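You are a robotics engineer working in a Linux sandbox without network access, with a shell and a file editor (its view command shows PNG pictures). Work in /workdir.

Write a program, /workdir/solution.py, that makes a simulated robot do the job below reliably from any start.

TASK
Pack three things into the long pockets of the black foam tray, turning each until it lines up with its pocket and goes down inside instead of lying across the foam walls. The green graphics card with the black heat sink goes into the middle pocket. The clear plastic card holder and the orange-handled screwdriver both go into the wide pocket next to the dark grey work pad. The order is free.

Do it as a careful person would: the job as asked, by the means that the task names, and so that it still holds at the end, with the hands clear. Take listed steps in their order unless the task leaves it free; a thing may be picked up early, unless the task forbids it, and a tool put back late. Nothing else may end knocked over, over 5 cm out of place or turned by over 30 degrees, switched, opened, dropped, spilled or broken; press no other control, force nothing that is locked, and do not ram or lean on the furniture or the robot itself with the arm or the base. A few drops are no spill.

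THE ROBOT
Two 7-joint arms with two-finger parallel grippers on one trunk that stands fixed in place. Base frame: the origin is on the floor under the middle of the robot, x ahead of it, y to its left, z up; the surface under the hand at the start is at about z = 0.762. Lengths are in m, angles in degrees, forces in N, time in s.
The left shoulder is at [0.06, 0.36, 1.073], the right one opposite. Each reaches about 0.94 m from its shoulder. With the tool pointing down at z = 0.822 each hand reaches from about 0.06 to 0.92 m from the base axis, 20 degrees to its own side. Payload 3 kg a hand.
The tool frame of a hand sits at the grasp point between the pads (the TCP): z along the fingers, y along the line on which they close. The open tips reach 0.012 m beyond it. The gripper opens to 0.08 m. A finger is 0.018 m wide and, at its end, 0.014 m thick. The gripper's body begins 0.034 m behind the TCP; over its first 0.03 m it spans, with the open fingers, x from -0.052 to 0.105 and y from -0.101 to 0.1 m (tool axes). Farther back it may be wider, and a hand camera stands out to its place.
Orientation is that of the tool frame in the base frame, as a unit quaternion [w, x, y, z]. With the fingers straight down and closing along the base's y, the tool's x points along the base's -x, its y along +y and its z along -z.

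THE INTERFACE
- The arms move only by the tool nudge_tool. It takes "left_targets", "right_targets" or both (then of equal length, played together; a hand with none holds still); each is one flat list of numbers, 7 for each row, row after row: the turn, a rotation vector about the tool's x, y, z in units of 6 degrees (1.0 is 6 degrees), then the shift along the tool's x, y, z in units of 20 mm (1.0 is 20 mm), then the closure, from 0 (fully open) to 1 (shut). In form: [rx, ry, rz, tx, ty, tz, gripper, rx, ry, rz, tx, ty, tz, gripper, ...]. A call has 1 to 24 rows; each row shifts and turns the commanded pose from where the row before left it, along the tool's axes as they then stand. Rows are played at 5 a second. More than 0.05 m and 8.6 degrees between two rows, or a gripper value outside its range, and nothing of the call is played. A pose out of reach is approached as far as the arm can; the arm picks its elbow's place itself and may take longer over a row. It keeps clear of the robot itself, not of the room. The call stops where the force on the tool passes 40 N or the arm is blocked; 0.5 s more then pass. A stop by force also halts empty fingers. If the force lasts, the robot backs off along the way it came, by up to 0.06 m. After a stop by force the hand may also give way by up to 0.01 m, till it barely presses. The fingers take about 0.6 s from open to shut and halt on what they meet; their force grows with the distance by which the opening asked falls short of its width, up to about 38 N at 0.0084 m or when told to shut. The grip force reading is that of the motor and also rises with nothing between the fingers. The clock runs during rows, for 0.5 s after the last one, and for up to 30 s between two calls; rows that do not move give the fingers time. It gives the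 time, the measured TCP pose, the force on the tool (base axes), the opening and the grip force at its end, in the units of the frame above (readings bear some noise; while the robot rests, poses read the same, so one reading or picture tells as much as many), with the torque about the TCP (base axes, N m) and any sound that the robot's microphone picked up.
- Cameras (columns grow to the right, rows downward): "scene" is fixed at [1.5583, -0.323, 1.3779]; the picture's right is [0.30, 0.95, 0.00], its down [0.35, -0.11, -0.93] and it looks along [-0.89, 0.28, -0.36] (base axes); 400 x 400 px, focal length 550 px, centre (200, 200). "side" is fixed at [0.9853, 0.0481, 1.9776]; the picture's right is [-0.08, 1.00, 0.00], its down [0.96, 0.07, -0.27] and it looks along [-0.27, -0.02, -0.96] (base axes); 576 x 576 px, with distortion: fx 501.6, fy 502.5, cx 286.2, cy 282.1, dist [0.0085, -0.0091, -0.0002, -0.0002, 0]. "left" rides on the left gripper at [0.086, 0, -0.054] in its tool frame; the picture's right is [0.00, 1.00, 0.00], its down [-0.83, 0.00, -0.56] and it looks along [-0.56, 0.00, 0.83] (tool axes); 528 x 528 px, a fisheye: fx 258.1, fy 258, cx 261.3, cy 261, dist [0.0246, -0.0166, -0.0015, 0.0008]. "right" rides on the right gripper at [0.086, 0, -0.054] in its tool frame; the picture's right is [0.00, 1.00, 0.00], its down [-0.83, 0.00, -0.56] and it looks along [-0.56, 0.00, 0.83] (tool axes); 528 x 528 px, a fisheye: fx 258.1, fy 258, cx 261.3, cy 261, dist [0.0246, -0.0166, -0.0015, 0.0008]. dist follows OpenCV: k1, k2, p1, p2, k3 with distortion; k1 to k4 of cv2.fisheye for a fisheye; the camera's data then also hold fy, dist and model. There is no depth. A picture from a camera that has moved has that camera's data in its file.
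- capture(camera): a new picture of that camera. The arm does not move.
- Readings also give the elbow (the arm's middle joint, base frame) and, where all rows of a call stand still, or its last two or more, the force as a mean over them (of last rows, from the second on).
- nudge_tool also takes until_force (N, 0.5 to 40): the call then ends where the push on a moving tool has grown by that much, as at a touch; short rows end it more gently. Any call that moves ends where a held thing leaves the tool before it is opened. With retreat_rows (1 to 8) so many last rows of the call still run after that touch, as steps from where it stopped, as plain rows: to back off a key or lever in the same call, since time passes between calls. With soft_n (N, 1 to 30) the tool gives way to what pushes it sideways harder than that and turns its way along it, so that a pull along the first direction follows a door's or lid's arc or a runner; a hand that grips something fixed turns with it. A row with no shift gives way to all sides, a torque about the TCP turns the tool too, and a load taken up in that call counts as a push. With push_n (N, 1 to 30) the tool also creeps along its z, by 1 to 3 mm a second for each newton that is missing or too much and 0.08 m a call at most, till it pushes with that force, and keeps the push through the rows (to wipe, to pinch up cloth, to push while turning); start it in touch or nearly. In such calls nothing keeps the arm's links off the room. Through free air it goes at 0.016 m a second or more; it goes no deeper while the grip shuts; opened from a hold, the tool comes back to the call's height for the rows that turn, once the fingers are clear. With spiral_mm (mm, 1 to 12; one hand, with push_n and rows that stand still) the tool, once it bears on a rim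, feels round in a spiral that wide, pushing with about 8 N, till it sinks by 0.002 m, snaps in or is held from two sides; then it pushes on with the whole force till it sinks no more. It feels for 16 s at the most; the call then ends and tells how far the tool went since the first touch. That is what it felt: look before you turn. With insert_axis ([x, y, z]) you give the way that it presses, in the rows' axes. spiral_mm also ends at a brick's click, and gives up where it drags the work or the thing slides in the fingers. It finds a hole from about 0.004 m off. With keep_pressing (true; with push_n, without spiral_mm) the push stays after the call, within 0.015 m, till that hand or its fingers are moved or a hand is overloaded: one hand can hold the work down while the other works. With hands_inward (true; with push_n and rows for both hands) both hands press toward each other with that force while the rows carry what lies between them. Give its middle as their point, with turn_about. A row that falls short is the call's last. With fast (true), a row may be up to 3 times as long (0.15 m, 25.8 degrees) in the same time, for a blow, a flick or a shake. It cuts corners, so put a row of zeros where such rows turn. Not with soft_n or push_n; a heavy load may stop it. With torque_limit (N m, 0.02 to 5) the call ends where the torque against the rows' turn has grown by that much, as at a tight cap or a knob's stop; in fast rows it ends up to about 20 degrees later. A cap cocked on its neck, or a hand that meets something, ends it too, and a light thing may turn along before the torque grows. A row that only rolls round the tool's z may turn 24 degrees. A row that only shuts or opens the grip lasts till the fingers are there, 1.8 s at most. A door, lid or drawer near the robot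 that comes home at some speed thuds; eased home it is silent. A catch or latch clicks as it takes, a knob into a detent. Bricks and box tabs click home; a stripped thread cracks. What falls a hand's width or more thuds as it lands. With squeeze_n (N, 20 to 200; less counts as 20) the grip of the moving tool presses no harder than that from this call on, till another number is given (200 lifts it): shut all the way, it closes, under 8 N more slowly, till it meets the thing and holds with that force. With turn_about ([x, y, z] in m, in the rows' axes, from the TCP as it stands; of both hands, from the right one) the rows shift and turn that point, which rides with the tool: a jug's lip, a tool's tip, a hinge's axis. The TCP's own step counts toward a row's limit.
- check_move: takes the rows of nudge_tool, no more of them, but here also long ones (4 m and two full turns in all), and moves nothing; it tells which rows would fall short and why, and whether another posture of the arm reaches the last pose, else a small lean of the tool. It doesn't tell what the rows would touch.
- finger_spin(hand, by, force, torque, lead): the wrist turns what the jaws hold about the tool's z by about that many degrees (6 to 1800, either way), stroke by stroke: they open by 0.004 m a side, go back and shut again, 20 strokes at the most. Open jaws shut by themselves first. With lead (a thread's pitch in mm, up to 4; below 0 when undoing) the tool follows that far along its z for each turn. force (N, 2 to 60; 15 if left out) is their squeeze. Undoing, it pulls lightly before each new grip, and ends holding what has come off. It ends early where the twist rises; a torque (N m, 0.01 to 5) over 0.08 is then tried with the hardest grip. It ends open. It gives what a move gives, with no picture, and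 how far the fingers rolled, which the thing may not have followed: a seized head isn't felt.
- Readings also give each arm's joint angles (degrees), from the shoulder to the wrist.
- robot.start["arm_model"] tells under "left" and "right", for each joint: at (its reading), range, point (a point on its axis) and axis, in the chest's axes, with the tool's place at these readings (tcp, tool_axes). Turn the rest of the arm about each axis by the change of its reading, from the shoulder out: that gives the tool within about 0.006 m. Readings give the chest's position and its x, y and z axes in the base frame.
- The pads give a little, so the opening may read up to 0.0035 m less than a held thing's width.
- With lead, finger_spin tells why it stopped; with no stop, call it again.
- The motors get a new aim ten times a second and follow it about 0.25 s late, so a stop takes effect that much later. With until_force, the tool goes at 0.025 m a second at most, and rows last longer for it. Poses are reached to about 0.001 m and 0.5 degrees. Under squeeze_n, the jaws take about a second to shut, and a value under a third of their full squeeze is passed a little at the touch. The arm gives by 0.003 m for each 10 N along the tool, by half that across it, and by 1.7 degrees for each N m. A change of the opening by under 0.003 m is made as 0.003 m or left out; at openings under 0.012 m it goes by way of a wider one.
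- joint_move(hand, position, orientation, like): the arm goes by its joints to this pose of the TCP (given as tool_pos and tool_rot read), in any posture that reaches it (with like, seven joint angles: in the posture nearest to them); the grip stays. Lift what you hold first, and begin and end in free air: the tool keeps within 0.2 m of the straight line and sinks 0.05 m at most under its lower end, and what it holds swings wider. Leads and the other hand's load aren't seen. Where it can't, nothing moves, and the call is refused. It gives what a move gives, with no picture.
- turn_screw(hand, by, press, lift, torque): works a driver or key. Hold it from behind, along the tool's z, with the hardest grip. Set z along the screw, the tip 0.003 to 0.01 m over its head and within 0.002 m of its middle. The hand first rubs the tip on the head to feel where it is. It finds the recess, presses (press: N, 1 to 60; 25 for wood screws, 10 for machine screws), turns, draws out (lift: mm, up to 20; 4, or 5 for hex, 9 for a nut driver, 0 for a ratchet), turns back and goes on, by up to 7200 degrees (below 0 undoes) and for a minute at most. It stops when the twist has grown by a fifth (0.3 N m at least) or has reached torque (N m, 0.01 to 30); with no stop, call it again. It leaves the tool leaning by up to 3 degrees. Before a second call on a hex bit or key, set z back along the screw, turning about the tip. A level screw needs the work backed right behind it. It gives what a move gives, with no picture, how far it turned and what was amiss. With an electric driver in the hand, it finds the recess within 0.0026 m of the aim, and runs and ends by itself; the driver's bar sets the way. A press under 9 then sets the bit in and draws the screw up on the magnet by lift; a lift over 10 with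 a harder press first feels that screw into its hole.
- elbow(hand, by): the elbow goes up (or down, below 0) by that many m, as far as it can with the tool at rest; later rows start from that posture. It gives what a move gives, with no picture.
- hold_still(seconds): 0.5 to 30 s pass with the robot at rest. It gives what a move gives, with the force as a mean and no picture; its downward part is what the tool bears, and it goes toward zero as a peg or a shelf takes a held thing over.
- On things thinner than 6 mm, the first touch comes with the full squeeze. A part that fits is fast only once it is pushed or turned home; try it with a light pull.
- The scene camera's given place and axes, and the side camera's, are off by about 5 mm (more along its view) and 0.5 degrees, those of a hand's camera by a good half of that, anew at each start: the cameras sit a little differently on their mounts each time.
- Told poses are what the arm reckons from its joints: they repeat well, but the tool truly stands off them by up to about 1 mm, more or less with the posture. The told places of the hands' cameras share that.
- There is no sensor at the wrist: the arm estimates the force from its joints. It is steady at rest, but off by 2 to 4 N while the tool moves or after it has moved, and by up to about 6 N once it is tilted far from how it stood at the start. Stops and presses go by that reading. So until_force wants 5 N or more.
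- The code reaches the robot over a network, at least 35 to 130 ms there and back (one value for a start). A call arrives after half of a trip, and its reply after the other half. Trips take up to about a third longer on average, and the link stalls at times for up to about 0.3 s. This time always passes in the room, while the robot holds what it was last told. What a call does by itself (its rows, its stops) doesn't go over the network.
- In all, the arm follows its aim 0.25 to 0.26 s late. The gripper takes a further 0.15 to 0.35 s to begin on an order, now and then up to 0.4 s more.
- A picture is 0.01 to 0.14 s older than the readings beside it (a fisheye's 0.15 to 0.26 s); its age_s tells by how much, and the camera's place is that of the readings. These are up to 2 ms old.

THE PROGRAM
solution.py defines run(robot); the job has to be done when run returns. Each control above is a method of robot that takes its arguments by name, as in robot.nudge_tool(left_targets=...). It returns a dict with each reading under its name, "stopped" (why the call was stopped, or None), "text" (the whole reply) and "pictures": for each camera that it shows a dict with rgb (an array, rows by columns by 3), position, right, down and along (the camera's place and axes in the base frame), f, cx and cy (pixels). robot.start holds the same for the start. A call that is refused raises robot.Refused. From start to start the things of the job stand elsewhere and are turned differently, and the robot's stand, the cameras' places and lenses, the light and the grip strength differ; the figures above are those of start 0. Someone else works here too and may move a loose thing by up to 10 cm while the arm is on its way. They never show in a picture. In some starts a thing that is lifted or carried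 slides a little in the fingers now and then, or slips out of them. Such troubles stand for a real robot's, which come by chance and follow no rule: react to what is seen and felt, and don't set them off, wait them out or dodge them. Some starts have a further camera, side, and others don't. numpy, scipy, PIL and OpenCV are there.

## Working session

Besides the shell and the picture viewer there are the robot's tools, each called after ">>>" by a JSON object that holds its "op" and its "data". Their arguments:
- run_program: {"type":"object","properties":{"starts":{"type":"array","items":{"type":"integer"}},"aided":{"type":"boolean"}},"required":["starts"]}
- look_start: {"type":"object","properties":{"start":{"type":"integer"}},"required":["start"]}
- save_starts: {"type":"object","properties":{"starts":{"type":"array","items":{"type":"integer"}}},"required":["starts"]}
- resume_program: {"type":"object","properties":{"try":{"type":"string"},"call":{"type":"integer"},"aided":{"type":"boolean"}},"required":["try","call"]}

Start 0 reads:
time_s: 0.0
left_tool_pos: [0.5188, 0.2542, 1.1723]
left_tool_rot: [0.0, 0.0, 1.0, 0.0]
left_contact_force: [0.0, 0.0, 0.0]
left_ft_torque: [0.0, 0.0, 0.0]
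left_width: 0.0801
left_grip_force: 0.1
left_joint angles: [7.7, -16.3, 4.7, 121.4, 1.4, 74.9, 11.8]
left_elbow: [0.0489, 0.355, 1.3991]
right_tool_pos: [0.5675, -0.2195, 1.1586]
right_tool_rot: [0.001, 0.0, 1.0, 0.0]
right_contact_force: [0.0, 0.0, 0.0]
right_ft_torque: [0.0, 0.0, 0.0]
right_width: 0.0801
right_grip_force: 0.0
right_joint angles: [10.2, -6.4, 5.0, 113.0, 0.6, 73.4, 15.0]
right_elbow: [0.104, -0.345, 1.396]
chest position: [0.0, -0.0001, 1.073]
chest axes: [[1.0, -0.0002, 0.0], [0.0002, 1.0, 0.0], [0.0, 0.0, 1.0]]
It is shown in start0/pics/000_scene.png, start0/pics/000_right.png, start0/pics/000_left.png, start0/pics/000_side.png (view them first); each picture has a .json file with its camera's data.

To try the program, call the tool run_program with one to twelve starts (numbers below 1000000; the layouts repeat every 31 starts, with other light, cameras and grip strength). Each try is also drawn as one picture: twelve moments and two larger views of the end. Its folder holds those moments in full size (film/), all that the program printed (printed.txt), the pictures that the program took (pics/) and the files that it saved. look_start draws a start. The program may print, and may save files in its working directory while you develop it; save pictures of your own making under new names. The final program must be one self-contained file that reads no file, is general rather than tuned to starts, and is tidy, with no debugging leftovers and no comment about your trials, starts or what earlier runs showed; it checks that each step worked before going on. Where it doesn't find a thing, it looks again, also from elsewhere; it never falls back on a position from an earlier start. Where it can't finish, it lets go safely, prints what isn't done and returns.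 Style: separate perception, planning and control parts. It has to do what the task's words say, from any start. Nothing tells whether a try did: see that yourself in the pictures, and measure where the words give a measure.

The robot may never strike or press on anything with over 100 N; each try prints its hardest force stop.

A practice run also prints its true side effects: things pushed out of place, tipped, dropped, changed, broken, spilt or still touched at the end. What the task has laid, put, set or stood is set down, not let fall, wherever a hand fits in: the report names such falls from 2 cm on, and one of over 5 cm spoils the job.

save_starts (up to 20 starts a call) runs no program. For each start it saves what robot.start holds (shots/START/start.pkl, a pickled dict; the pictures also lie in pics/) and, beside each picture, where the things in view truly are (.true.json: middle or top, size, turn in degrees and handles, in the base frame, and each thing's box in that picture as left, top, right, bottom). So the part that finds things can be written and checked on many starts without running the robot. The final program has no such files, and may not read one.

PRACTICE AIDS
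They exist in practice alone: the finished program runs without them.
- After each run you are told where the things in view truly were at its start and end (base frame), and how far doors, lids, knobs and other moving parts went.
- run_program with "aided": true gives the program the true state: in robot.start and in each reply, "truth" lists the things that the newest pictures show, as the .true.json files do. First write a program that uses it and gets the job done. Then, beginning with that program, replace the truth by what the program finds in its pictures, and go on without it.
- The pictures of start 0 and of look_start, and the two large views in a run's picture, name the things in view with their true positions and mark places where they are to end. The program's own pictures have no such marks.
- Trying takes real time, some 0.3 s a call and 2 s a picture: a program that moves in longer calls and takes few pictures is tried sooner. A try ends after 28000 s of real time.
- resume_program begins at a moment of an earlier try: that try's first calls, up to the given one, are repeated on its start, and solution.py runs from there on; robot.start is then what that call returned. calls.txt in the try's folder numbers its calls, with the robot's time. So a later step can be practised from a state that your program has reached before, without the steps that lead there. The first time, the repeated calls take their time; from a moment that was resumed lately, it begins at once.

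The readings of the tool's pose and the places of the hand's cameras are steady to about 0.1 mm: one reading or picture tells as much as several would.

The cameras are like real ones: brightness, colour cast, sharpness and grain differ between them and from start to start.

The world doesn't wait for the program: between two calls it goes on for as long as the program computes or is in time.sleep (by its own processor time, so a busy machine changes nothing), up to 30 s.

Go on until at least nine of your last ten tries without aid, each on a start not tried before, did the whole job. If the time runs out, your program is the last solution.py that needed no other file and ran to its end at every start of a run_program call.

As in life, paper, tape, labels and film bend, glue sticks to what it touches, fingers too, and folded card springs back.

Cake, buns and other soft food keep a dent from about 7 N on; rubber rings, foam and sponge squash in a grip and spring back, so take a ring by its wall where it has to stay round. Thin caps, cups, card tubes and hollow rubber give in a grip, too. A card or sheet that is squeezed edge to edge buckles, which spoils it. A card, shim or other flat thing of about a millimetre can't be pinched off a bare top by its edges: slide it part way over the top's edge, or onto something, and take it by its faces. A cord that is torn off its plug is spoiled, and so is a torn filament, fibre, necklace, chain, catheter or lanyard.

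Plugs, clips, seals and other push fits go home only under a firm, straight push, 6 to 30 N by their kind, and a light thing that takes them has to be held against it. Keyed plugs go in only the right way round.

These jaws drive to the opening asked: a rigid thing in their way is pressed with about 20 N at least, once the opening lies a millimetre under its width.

```bash
cd /workdir; ls -laR . | head -50; cat start0/pics/*.json; nproc; free -g; python3 -c "import cv2, numpy, scipy; print(cv2.__version__, numpy.__version__, scipy.__version__)"; pip list 2>/dev/null
```

```text
.:
total 16
drwxr-xr-x  4 agent agent 4096 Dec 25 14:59 .
drwxr-xr-x 22 root  root  4096 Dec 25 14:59 ..
drwxr-xr-x  2 agent agent 4096 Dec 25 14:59 pics
drwxr-xr-x  3 agent agent 4096 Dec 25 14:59 start0

./pics:
total 8
drwxr-xr-x 2 agent agent 4096 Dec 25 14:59 .
drwxr-xr-x 4 agent agent 4096 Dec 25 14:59 ..

./start0:
total 12
drwxr-xr-x 3 agent agent 4096 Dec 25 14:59 .
drwxr-xr-x 4 agent agent 4096 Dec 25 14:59 ..
drwxr-xr-x 2 agent agent 4096 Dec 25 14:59 pics

./start0/pics:
total 1452
drwxr-xr-x 2 agent agent   4096 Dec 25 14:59 .
drwxr-xr-x 3 agent agent   4096 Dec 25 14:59 ..
-rw-r--r-- 1 agent agent    268 Jan  1  1970 000_left.json
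-rw-r--r-- 1 agent agent 396833 Jan  1  1970 000_left.png
-rw-r--r-- 1 agent agent    272 Jan  1  1970 000_right.json
-rw-r--r-- 1 agent agent 350514 Jan  1  1970 000_right.png
-rw-r--r-- 1 agent agent    196 Jan  1  1970 000_scene.json
-rw-r--r-- 1 agent agent 211949 Jan  1  1970 000_scene.png
-rw-r--r-- 1 agent agent    277 Jan  1  1970 000_side.json
-rw-r--r-- 1 agent agent 498511 Jan  1  1970 000_side.png
{"position": [0.4335, 0.2539, 1.2264], "right": [0.0012, 1.0, 0.0], "down": [0.8272, -0.001, 0.5618], "along": [0.5618, -0.0006, -0.8272], "f": 258.1, "cx": 261.3, "cy": 261.0, "fy": 258.0, "dist": [0.0246, -0.0166, -0.0015, 0.0008], "model": "fisheye", "age_s": 0.22}{"position": [0.4806, -0.2179, 1.213], "right": [0.0005, 1.0, 0.0005], "down": [0.8269, -0.0006, 0.5623], "along": [0.5623, 0.0001, -0.8269], "f": 258.1, "cx": 261.3, "cy": 261.0, "fy": 258.0, "dist": [0.0246, -0.0166, -0.0015, 0.0008], "model": "fisheye", "age_s": 0.158}{"position": [1.5583, -0.323, 1.3779], "right": [0.3025, 0.9532, 0.0], "down": [0.3475, -0.1103, -0.9312], "along": [-0.8875, 0.2817, -0.3646], "f": 549.5, "cx": 200.0, "cy": 200.0, "age_s": 0.03}{"position": [0.9853, 0.0481, 1.9776], "right": [-0.0768, 0.997, 0.0], "down": [0.9594, 0.0739, -0.2721], "along": [-0.2713, -0.0209, -0.9623], "f": 501.6, "cx": 286.2, "cy": 282.1, "fy": 502.5, "dist": [0.0085, -0.0091, -0.0002, -0.0002, 0], "model": "radial", "age_s": 0.036}2
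               total        used        free      shared  buff/cache   available
Mem:               3           0           3           0           0           3
Swap:              0           0           0
4.12.0 2.3.5 1.16.1
```

View /workdir/start0/pics/000_scene.png

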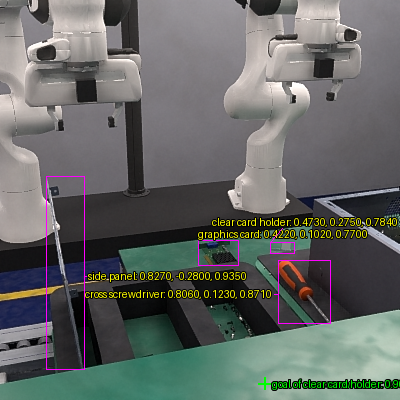

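View /workdir/start0/pics/000_side.png

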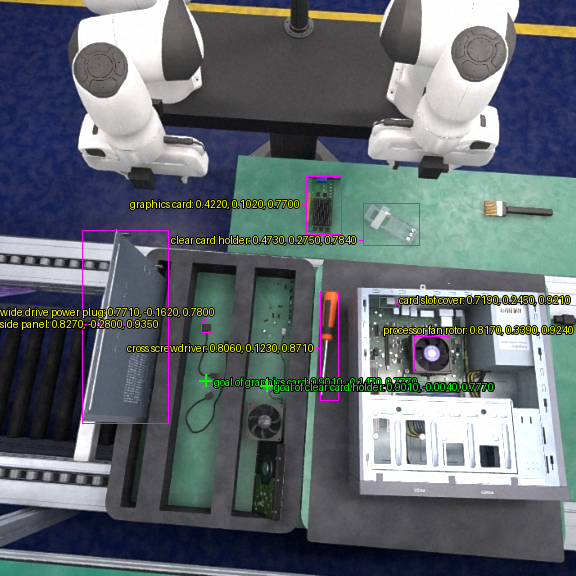

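View /workdir/start0/pics/000_left.png

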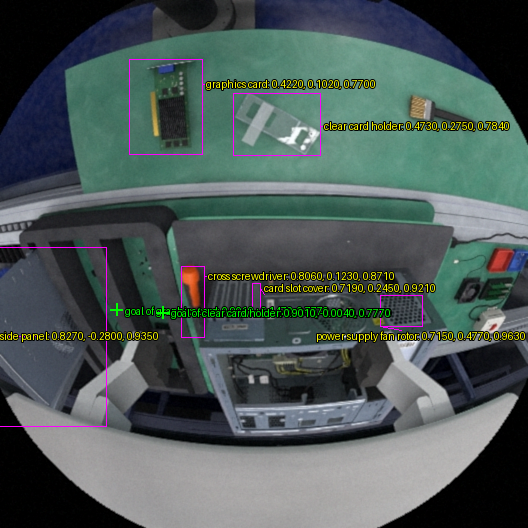

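View /workdir/start0/pics/000_right.png

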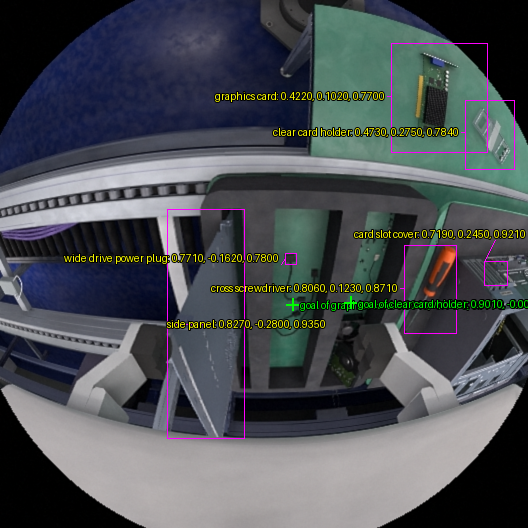

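>>> {"op": "save_starts", "data": {"starts": [0,1,2,3,4,5,6,7,8,9,10,11,12,13,14,15,16,17,18,19]}}

```text
shots/0: start.pkl, pics/000_scene.true.json, pics/000_right.true.json, pics/000_left.true.json, pics/000_side.true.json
shots/1: start.pkl, pics/000_scene.true.json, pics/000_right.true.json, pics/000_left.true.json, pics/000_side.true.json
shots/2: start.pkl, pics/000_scene.true.json, pics/000_right.true.json, pics/000_left.true.json, pics/000_side.true.json
shots/3: start.pkl, pics/000_scene.true.json, pics/000_right.true.json, pics/000_left.true.json, pics/000_side.true.json
shots/4: start.pkl, pics/000_scene.true.json, pics/000_right.true.json, pics/000_left.true.json, pics/000_side.true.json
shots/5: start.pkl, pics/000_scene.true.json, pics/000_right.true.json, pics/000_left.true.json, pics/000_side.true.json
shots/6: start.pkl, pics/000_scene.true.json, pics/000_right.true.json, pics/000_left.true.json, pics/000_side.true.json
shots/7: start.pkl, pics/000_scene.true.json, pics/000_right.true.json, pics/000_left.true.json, pics/000_side.true.json
shots/8: start.pkl, pics/000_scene.true.json, pics/000_right.true.json, pics/000_left.true.json, pics/000_side.true.json
shots/9: start.pkl, pics/000_scene.true.json, pics/000_right.true.json, pics/000_left.true.json, pics/000_side.true.json
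shots/10: start.pkl, pics/000_scene.true.json, pics/000_right.true.json, pics/000_left.true.json, pics/000_side.true.json
shots/11: start.pkl, pics/000_scene.true.json, pics/000_right.true.json, pics/000_left.true.json, pics/000_side.true.json
shots/12: start.pkl, pics/000_scene.true.json, pics/000_right.true.json, pics/000_left.true.json, pics/000_side.true.json
shots/13: start.pkl, pics/000_scene.true.json, pics/000_right.true.json, pics/000_left.true.json, pics/000_side.true.json
shots/14: start.pkl, pics/000_scene.true.json, pics/000_right.true.json, pics/000_left.true.json, pics/000_side.true.json
shots/15: start.pkl, pics/000_scene.true.json, pics/000_right.true.json, pics/000_left.true.json, pics/000_side.true.json
shots/16: start.pkl, pics/000_scene.true.json, pics/000_right.true.json, pics/000_left.true.json, pics/000_side.true.json
shots/17: start.pkl, pics/000_scene.true.json, pics/000_right.true.json, pics/000_left.true.json, pics/000_side.true.json
shots/18: start.pkl, pics/000_scene.true.json, pics/000_right.true.json, pics/000_left.true.json, pics/000_side.true.json
shots/19: start.pkl, pics/000_scene.true.json, pics/000_right.true.json, pics/000_left.true.json, pics/000_side.true.json
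```

```bash
cd /workdir; ls -R shots/0 shots/1; for f in shots/0/pics/*.true.json; do echo $f; cat $f; echo; done; python3 -c "
import pickle
d=pickle.load(open('shots/0/start.pkl','rb'))
for k,v in d.items():
    if k=='pictures':
        for c,p in v.items(): print(c,{kk:(vv if kk!='rgb' else vv.shape) for kk,vv in p.items()})
    else: print(k,repr(v))
"
```

```text
shots/0:
pics
start.pkl

shots/0/pics:
000_left.json
000_left.png
000_left.true.json
000_right.json
000_right.png
000_right.true.json
000_scene.json
000_scene.png
000_scene.true.json
000_side.json
000_side.png
000_side.true.json

shots/1:
pics
start.pkl

shots/1/pics:
000_left.json
000_left.png
000_left.true.json
000_right.json
000_right.png
000_right.true.json
000_scene.json
000_scene.png
000_scene.true.json
000_side.json
000_side.png
000_side.true.json
shots/0/pics/000_left.true.json
{"time_s": 0.0, "things": [{"name": "graphics card", "centre": [0.422, 0.102, 0.77], "size": [0.015, 0.156, 0.085], "yaw": -90.0, "tilt": 89, "foot_top_z": [0.761, 0.778], "box": [129, 59, 202, 154]}, {"name": "foam tray cable pocket", "top": [0.901, -0.147, 0.777], "size": [0.106, 0.537], "yaw": -90.0}, {"name": "cross screwdriver", "centre": [0.806, 0.123, 0.871], "size": [0.242, 0.032, 0.028], "yaw": -3.0, "tilt": 2, "foot_top_z": [0.852, 0.89], "box": [181, 266, 204, 337]}, {"name": "foam tray screw pocket", "top": [0.901, -0.004, 0.777], "size": [0.097, 0.537], "yaw": -90.0}, {"name": "clear card holder", "centre": [0.473, 0.275, 0.784], "size": [0.074, 0.14, 0.044], "yaw": -29.0, "tilt": 0, "foot_top_z": [0.762, 0.806], "box": [233, 93, 320, 155]}, {"name": "card slot cover", "centre": [0.719, 0.245, 0.921], "size": [0.016, 0.015, 0.092], "yaw": -87.0, "tilt": 0, "foot_top_z": [0.875, 0.967], "box": [252, 283, 260, 315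]}, {"name": "side panel", "centre": [0.827, -0.28, 0.935], "size": [0.315, 0.353, 0.018], "yaw": 90.0, "tilt": 95, "foot_top_z": [0.777, 1.092], "box": [-32, 247, 106, 426]}, {"name": "power supply fan rotor", "centre": [0.715, 0.477, 0.963], "moves": "turns", "axis": [1.0, 0.05, 0.0], "pivot": [0.701, 0.476, 0.963], "now": 0.0, "shut_open": [0.0, 360.0], "box": [380, 295, 422, 326]}, {"name": "processor fan rotor", "centre": [0.817, 0.339, 0.924], "moves": "turns", "axis": [0.0, 0.0, 1.0], "pivot": [0.817, 0.339, 0.91], "now": -0.0, "shut_open": [0.0, 360.0]}, {"name": "wide drive power plug", "centre": [0.771, -0.162, 0.78], "size": [0.022, 0.006, 0.018], "yaw": 97.0, "tilt": 90, "foot_top_z": [0.777, 0.783]}]}
shots/0/pics/000_right.true.json
{"time_s": 0.0, "things": [{"name": "graphics card", "centre": [0.422, 0.102, 0.77], "size": [0.015, 0.156, 0.085], "yaw": -90.0, "tilt": 89, "foot_top_z": [0.761, 0.778], "box": [391, 43, 487, 152]}, {"name": "foam tray cable pocket", "top": [0.901, -0.147, 0.777], "size": [0.106, 0.537], "yaw": -90.0}, {"name": "cross screwdriver", "centre": [0.806, 0.123, 0.871], "size": [0.242, 0.032, 0.028], "yaw": -3.0, "tilt": 2, "foot_top_z": [0.852, 0.89], "box": [404, 245, 456, 333]}, {"name": "foam tray screw pocket", "top": [0.901, -0.004, 0.777], "size": [0.097, 0.537], "yaw": -90.0}, {"name": "clear card holder", "centre": [0.473, 0.275, 0.784], "size": [0.074, 0.14, 0.044], "yaw": -29.0, "tilt": 0, "foot_top_z": [0.762, 0.806], "box": [465, 100, 514, 169]}, {"name": "card slot cover", "centre": [0.719, 0.245, 0.921], "size": [0.016, 0.015, 0.092], "yaw": -87.0, "tilt": 0, "foot_top_z": [0.875, 0.967], "box": [484, 261, 507, 285]}, {"name": "side panel", "centre": [0.827, -0.28, 0.935], "size": [0.315, 0.353, 0.018], "yaw": 90.0, "tilt":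 95, "foot_top_z": [0.777, 1.092], "box": [167, 209, 244, 438]}, {"name": "power supply fan rotor", "centre": [0.715, 0.477, 0.963], "moves": "turns", "axis": [1.0, 0.05, 0.0], "pivot": [0.701, 0.476, 0.963], "now": 0.0, "shut_open": [0.0, 360.0]}, {"name": "processor fan rotor", "centre": [0.817, 0.339, 0.924], "moves": "turns", "axis": [0.0, 0.0, 1.0], "pivot": [0.817, 0.339, 0.91], "now": -0.0, "shut_open": [0.0, 360.0]}, {"name": "wide drive power plug", "centre": [0.771, -0.162, 0.78], "size": [0.022, 0.006, 0.018], "yaw": 97.0, "tilt": 90, "foot_top_z": [0.777, 0.783], "box": [285, 253, 296, 264]}]}
shots/0/pics/000_scene.true.json
{"time_s": 0.0, "things": [{"name": "graphics card", "centre": [0.422, 0.102, 0.77], "size": [0.015, 0.156, 0.085], "yaw": -90.0, "tilt": 89, "foot_top_z": [0.761, 0.778], "box": [198, 240, 238, 265]}, {"name": "foam tray cable pocket", "top": [0.901, -0.147, 0.777], "size": [0.106, 0.537], "yaw": -90.0}, {"name": "cross screwdriver", "centre": [0.806, 0.123, 0.871], "size": [0.242, 0.032, 0.028], "yaw": -3.0, "tilt": 2, "foot_top_z": [0.852, 0.89], "box": [278, 260, 330, 323]}, {"name": "foam tray screw pocket", "top": [0.901, -0.004, 0.777], "size": [0.097, 0.537], "yaw": -90.0}, {"name": "clear card holder", "centre": [0.473, 0.275, 0.784], "size": [0.074, 0.14, 0.044], "yaw": -29.0, "tilt": 0, "foot_top_z": [0.762, 0.806], "box": [270, 242, 294, 253]}, {"name": "card slot cover", "centre": [0.719, 0.245, 0.921], "size": [0.016, 0.015, 0.092], "yaw": -87.0, "tilt": 0, "foot_top_z": [0.875, 0.967]}, {"name": "side panel", "centre": [0.827, -0.28, 0.935], "size": [0.315, 0.353, 0.018], "yaw": 90.0, "tilt": 95, "foot_top_z": [0.777, 1.092], "box": [46, 176, 84, 369]}, {"name": "power supply fan rotor", "centre": [0.715, 0.477, 0.963], "moves":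 "turns", "axis": [1.0, 0.05, 0.0], "pivot": [0.701, 0.476, 0.963], "now": 0.0, "shut_open": [0.0, 360.0]}, {"name": "processor fan rotor", "centre": [0.817, 0.339, 0.924], "moves": "turns", "axis": [0.0, 0.0, 1.0], "pivot": [0.817, 0.339, 0.91], "now": -0.0, "shut_open": [0.0, 360.0]}, {"name": "wide drive power plug", "centre": [0.771, -0.162, 0.78], "size": [0.022, 0.006, 0.018], "yaw": 97.0, "tilt": 90, "foot_top_z": [0.777, 0.783]}]}
shots/0/pics/000_side.true.json
{"time_s": 0.0, "things": [{"name": "graphics card", "centre": [0.422, 0.102, 0.77], "size": [0.015, 0.156, 0.085], "yaw": -90.0, "tilt": 89, "foot_top_z": [0.761, 0.778], "box": [306, 176, 341, 234]}, {"name": "foam tray cable pocket", "top": [0.901, -0.147, 0.777], "size": [0.106, 0.537], "yaw": -90.0}, {"name": "cross screwdriver", "centre": [0.806, 0.123, 0.871], "size": [0.242, 0.032, 0.028], "yaw": -3.0, "tilt": 2, "foot_top_z": [0.852, 0.89], "box": [320, 291, 338, 400]}, {"name": "foam tray screw pocket", "top": [0.901, -0.004, 0.777], "size": [0.097, 0.537], "yaw": -90.0}, {"name": "clear card holder", "centre": [0.473, 0.275, 0.784], "size": [0.074, 0.14, 0.044], "yaw": -29.0, "tilt": 0, "foot_top_z": [0.762, 0.806], "box": [363, 203, 419, 245]}, {"name": "card slot cover", "centre": [0.719, 0.245, 0.921], "size": [0.016, 0.015, 0.092], "yaw": -87.0, "tilt": 0, "foot_top_z": [0.875, 0.967], "box": [379, 297, 395, 307]}, {"name": "side panel", "centre": [0.827, -0.28, 0.935], "size": [0.315, 0.353, 0.018], "yaw": 90.0, "tilt": 95, "foot_top_z": [0.777, 1.092], "box": [82, 230, 168, 423]}, {"name": "power supply fan rotor", "centre": [0.715, 0.477, 0.963], "moves": "turns", "axis": [1.0, 0.05, 0.0], "pivot": [0.701, 0.476, 0.963], "now": 0.0, "shut_open": [0.0, 360.0]}, {"name": "processor fan rotor",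 "centre": [0.817, 0.339, 0.924], "moves": "turns", "axis": [0.0, 0.0, 1.0], "pivot": [0.817, 0.339, 0.91], "now": -0.0, "shut_open": [0.0, 360.0], "box": [414, 336, 449, 371]}, {"name": "wide drive power plug", "centre": [0.771, -0.162, 0.78], "size": [0.022, 0.006, 0.018], "yaw": 97.0, "tilt": 90, "foot_top_z": [0.777, 0.783], "box": [201, 323, 211, 332]}]}
stopped None
text 'time_s: 0.0\nleft_tool_pos: [0.5188, 0.2542, 1.1723]\nleft_tool_rot: [0.0, 0.0, 1.0, 0.0]\nleft_contact_force: [0.0, 0.0, 0.0]\nleft_ft_torque: [0.0, 0.0, 0.0]\nleft_width: 0.0801\nleft_grip_force: 0.1\nleft_joint angles: [7.7, -16.3, 4.7, 121.4, 1.4, 74.9, 11.8]\nleft_elbow: [0.0489, 0.355, 1.3991]\nright_tool_pos: [0.5675, -0.2195, 1.1586]\nright_tool_rot: [0.001, 0.0, 1.0, 0.0]\nright_contact_force: [0.0, 0.0, 0.0]\nright_ft_torque: [0.0, 0.0, 0.0]\nright_width: 0.0801\nright_grip_force: 0.0\nright_joint angles: [10.2, -6.4, 5.0, 113.0, 0.6, 73.4, 15.0]\nright_elbow: [0.104, -0.345, 1.396]\nchest position: [0.0, -0.0001, 1.073]\nchest axes: [[1.0, -0.0002, 0.0], [0.0002, 1.0, 0.0], [0.0, 0.0, 1.0]]'
time_s 0.0
left_tool_pos [0.5188, 0.2542, 1.1723]
left_tool_rot [0.0, 0.0, 1.0, 0.0]
left_contact_force [0.0, 0.0, 0.0]
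left_ft_torque [0.0, 0.0, 0.0]
left_width 0.0801
left_grip_force 0.1
left_joint angles [7.7, -16.3, 4.7, 121.4, 1.4, 74.9, 11.8]
left_elbow [0.0489, 0.355, 1.3991]
right_tool_pos [0.5675, -0.2195, 1.1586]
right_tool_rot [0.001, 0.0, 1.0, 0.0]
right_contact_force [0.0, 0.0, 0.0]
right_ft_torque [0.0, 0.0, 0.0]
right_width 0.0801
right_grip_force 0.0
right_joint angles [10.2, -6.4, 5.0, 113.0, 0.6, 73.4, 15.0]
right_elbow [0.104, -0.345, 1.396]
chest position [0.0, -0.0001, 1.073]
chest axes [[1.0, -0.0002, 0.0], [0.0002, 1.0, 0.0], [0.0, 0.0, 1.0]]
scene {'position': array([ 1.5583, -0.323 ,  1.3779]), 'right': array([0.3025, 0.9532, 0.    ]), 'down': array([ 0.3475, -0.1103, -0.9312]), 'along': array([-0.8875,  0.2817, -0.3646]), 'f': 549.5, 'cx': 200.0, 'cy': 200.0, 'age_s': 0.03, 'rgb': (400, 400, 3)}
right {'position': array([ 0.4806, -0.2179,  1.213 ]), 'right': array([5.e-04, 1.e+00, 5.e-04]), 'down': array([ 8.269e-01, -6.000e-04,  5.623e-01]), 'along': array([ 5.623e-01,  1.000e-04, -8.269e-01]), 'f': 258.1, 'cx': 261.3, 'cy': 261.0, 'fy': 258.0, 'dist': array([ 0.0246, -0.0166, -0.0015,  0.0008]), 'model': 'fisheye', 'age_s': 0.158, 'rgb': (528, 528, 3)}
left {'position': array([0.4335, 0.2539, 1.2264]), 'right': array([0.0012, 1.    , 0.    ]), 'down': array([ 0.8272, -0.001 ,  0.5618]), 'along': array([ 5.618e-01, -6.000e-04, -8.272e-01]), 'f': 258.1, 'cx': 261.3, 'cy': 261.0, 'fy': 258.0, 'dist': array([ 0.0246, -0.0166, -0.0015,  0.0008]), 'model': 'fisheye', 'age_s': 0.22, 'rgb': (528, 528, 3)}
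side {'position': array([0.9853, 0.0481, 1.9776]), 'right': array([-0.0768,  0.997 ,  0.    ]), 'down': array([ 0.9594,  0.0739, -0.2721]), 'along': array([-0.2713, -0.0209, -0.9623]), 'f': 501.6, 'cx': 286.2, 'cy': 282.1, 'fy': 502.5, 'dist': array([ 0.0085, -0.0091, -0.0002, -0.0002,  0.    ]), 'model': 'radial', 'age_s': 0.036, 'rgb': (576, 576, 3)}
arm_model {'left': {'at': [7.69, -16.34, 4.69, 121.36, 1.37, 74.91, 11.82], 'range': [[-164.0, 164.0], [-99.0, 99.0], [-164.0, 164.0], [6.0, 174.0], [-164.0, 164.0], [-33.0, 179.0], [-209.0, 119.0]], 'point': [[0.06, 0.36, 0.0], [0.06, 0.36, 0.0], [-0.0281, 0.3719, 0.3032], [0.0492, 0.3546, 0.3264], [0.4327, 0.2723, 0.3061], [0.4327, 0.2723, 0.3061], [0.5189, 0.2542, 0.1992]], 'axis': [[0.0, 0.0, -1.0], [0.1337, 0.991, 0.0], [0.2788, -0.0376, -0.9596], [0.2111, 0.9772, 0.023], [-0.9451, 0.198, 0.2601], [0.2051, 0.9788, -0.0001], [-0.0003, 0.0002, 1.0]], 'slides': [False, False, False, False, False, False, False], 'tcp': [0.5189, 0.2542, 0.0992], 'tool_axes': [[-1.0, 0.0002, -0.0003], [0.0002, 1.0, -0.0002], [0.0003, -0.0002, -1.0]]}, 'right': {'at': [10.21, -6.41, 5.03, 112.96, 0.59, 73.37, 15.02], 'range': [[-164.0, 164.0], [-99.0, 99.0], [-164.0, 164.0], [6.0, 174.0], [-164.0, 164.0], [-33.0, 179.0], [-209.0, 119.0]], 'point': [[0.06, -0.36, 0.0], [0.06, -0.36, 0.0], [0.0253, -0.3663, 0.314], [0.1044, -0.3447, 0.3232], [0.4823, -0.2422, 0.2927], [0.4823, -0.2422, 0.2927], [0.5674, -0.2193, 0.1858]], 'axis': [[0.0, 0.0, 1.0], [-0.1773, 0.9842, 0.0], [-0.1099, -0.0198, 0.9937], [-0.2624, 0.9649, -0.0098], [0.9256, 0.2489, -0.2852], [-0.2596, 0.9657, 0.0001], [0.0009, 0.0003, -1.0]], 'slides': [False, False, False, False, False, False, False], 'tcp': [0.5675, -0.2193, 0.0858], 'tool_axes': [[-1.0, -0.0005, -0.0009], [-0.0005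, 1.0, 0.0003], [0.0009, 0.0003, -1.0]]}}
```

>>> {"op": "save_starts", "data": {"starts": [20,21,22,23,24,25,26,27,28,29,30,31,32,33,34,35,36,37,38,39]}}

```text
shots/20: start.pkl, pics/000_scene.true.json, pics/000_right.true.json, pics/000_left.true.json, pics/000_side.true.json
shots/21: start.pkl, pics/000_scene.true.json, pics/000_right.true.json, pics/000_left.true.json, pics/000_side.true.json
shots/22: start.pkl, pics/000_scene.true.json, pics/000_right.true.json, pics/000_left.true.json, pics/000_side.true.json
shots/23: start.pkl, pics/000_scene.true.json, pics/000_right.true.json, pics/000_left.true.json, pics/000_side.true.json
shots/24: start.pkl, pics/000_scene.true.json, pics/000_right.true.json, pics/000_left.true.json, pics/000_side.true.json
shots/25: start.pkl, pics/000_scene.true.json, pics/000_right.true.json, pics/000_left.true.json, pics/000_side.true.json
shots/26: start.pkl, pics/000_scene.true.json, pics/000_right.true.json, pics/000_left.true.json, pics/000_side.true.json
shots/27: start.pkl, pics/000_scene.true.json, pics/000_right.true.json, pics/000_left.true.json, pics/000_side.true.json
shots/28: start.pkl, pics/000_scene.true.json, pics/000_right.true.json, pics/000_left.true.json, pics/000_side.true.json
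shots/29: start.pkl, pics/000_scene.true.json, pics/000_right.true.json, pics/000_left.true.json, pics/000_side.true.json
shots/30: start.pkl, pics/000_scene.true.json, pics/000_right.true.json, pics/000_left.true.json, pics/000_side.true.json
shots/31: start.pkl, pics/000_scene.true.json, pics/000_right.true.json, pics/000_left.true.json, pics/000_side.true.json
shots/32: start.pkl, pics/000_scene.true.json, pics/000_right.true.json, pics/000_left.true.json, pics/000_side.true.json
shots/33: start.pkl, pics/000_scene.true.json, pics/000_right.true.json, pics/000_left.true.json, pics/000_side.true.json
shots/34: start.pkl, pics/000_scene.true.json, pics/000_right.true.json, pics/000_left.true.json, pics/000_side.true.json
shots/35: start.pkl, pics/000_scene.true.json, pics/000_right.true.json, pics/000_left.true.json, pics/000_side.true.json
shots/36: start.pkl, pics/000_scene.true.json, pics/000_right.true.json, pics/000_left.true.json, pics/000_side.true.json
shots/37: start.pkl, pics/000_scene.true.json, pics/000_right.true.json, pics/000_left.true.json, pics/000_side.true.json
shots/38: start.pkl, pics/000_scene.true.json, pics/000_right.true.json, pics/000_left.true.json, pics/000_side.true.json
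shots/39: start.pkl, pics/000_scene.true.json, pics/000_right.true.json, pics/000_left.true.json, pics/000_side.true.json
```

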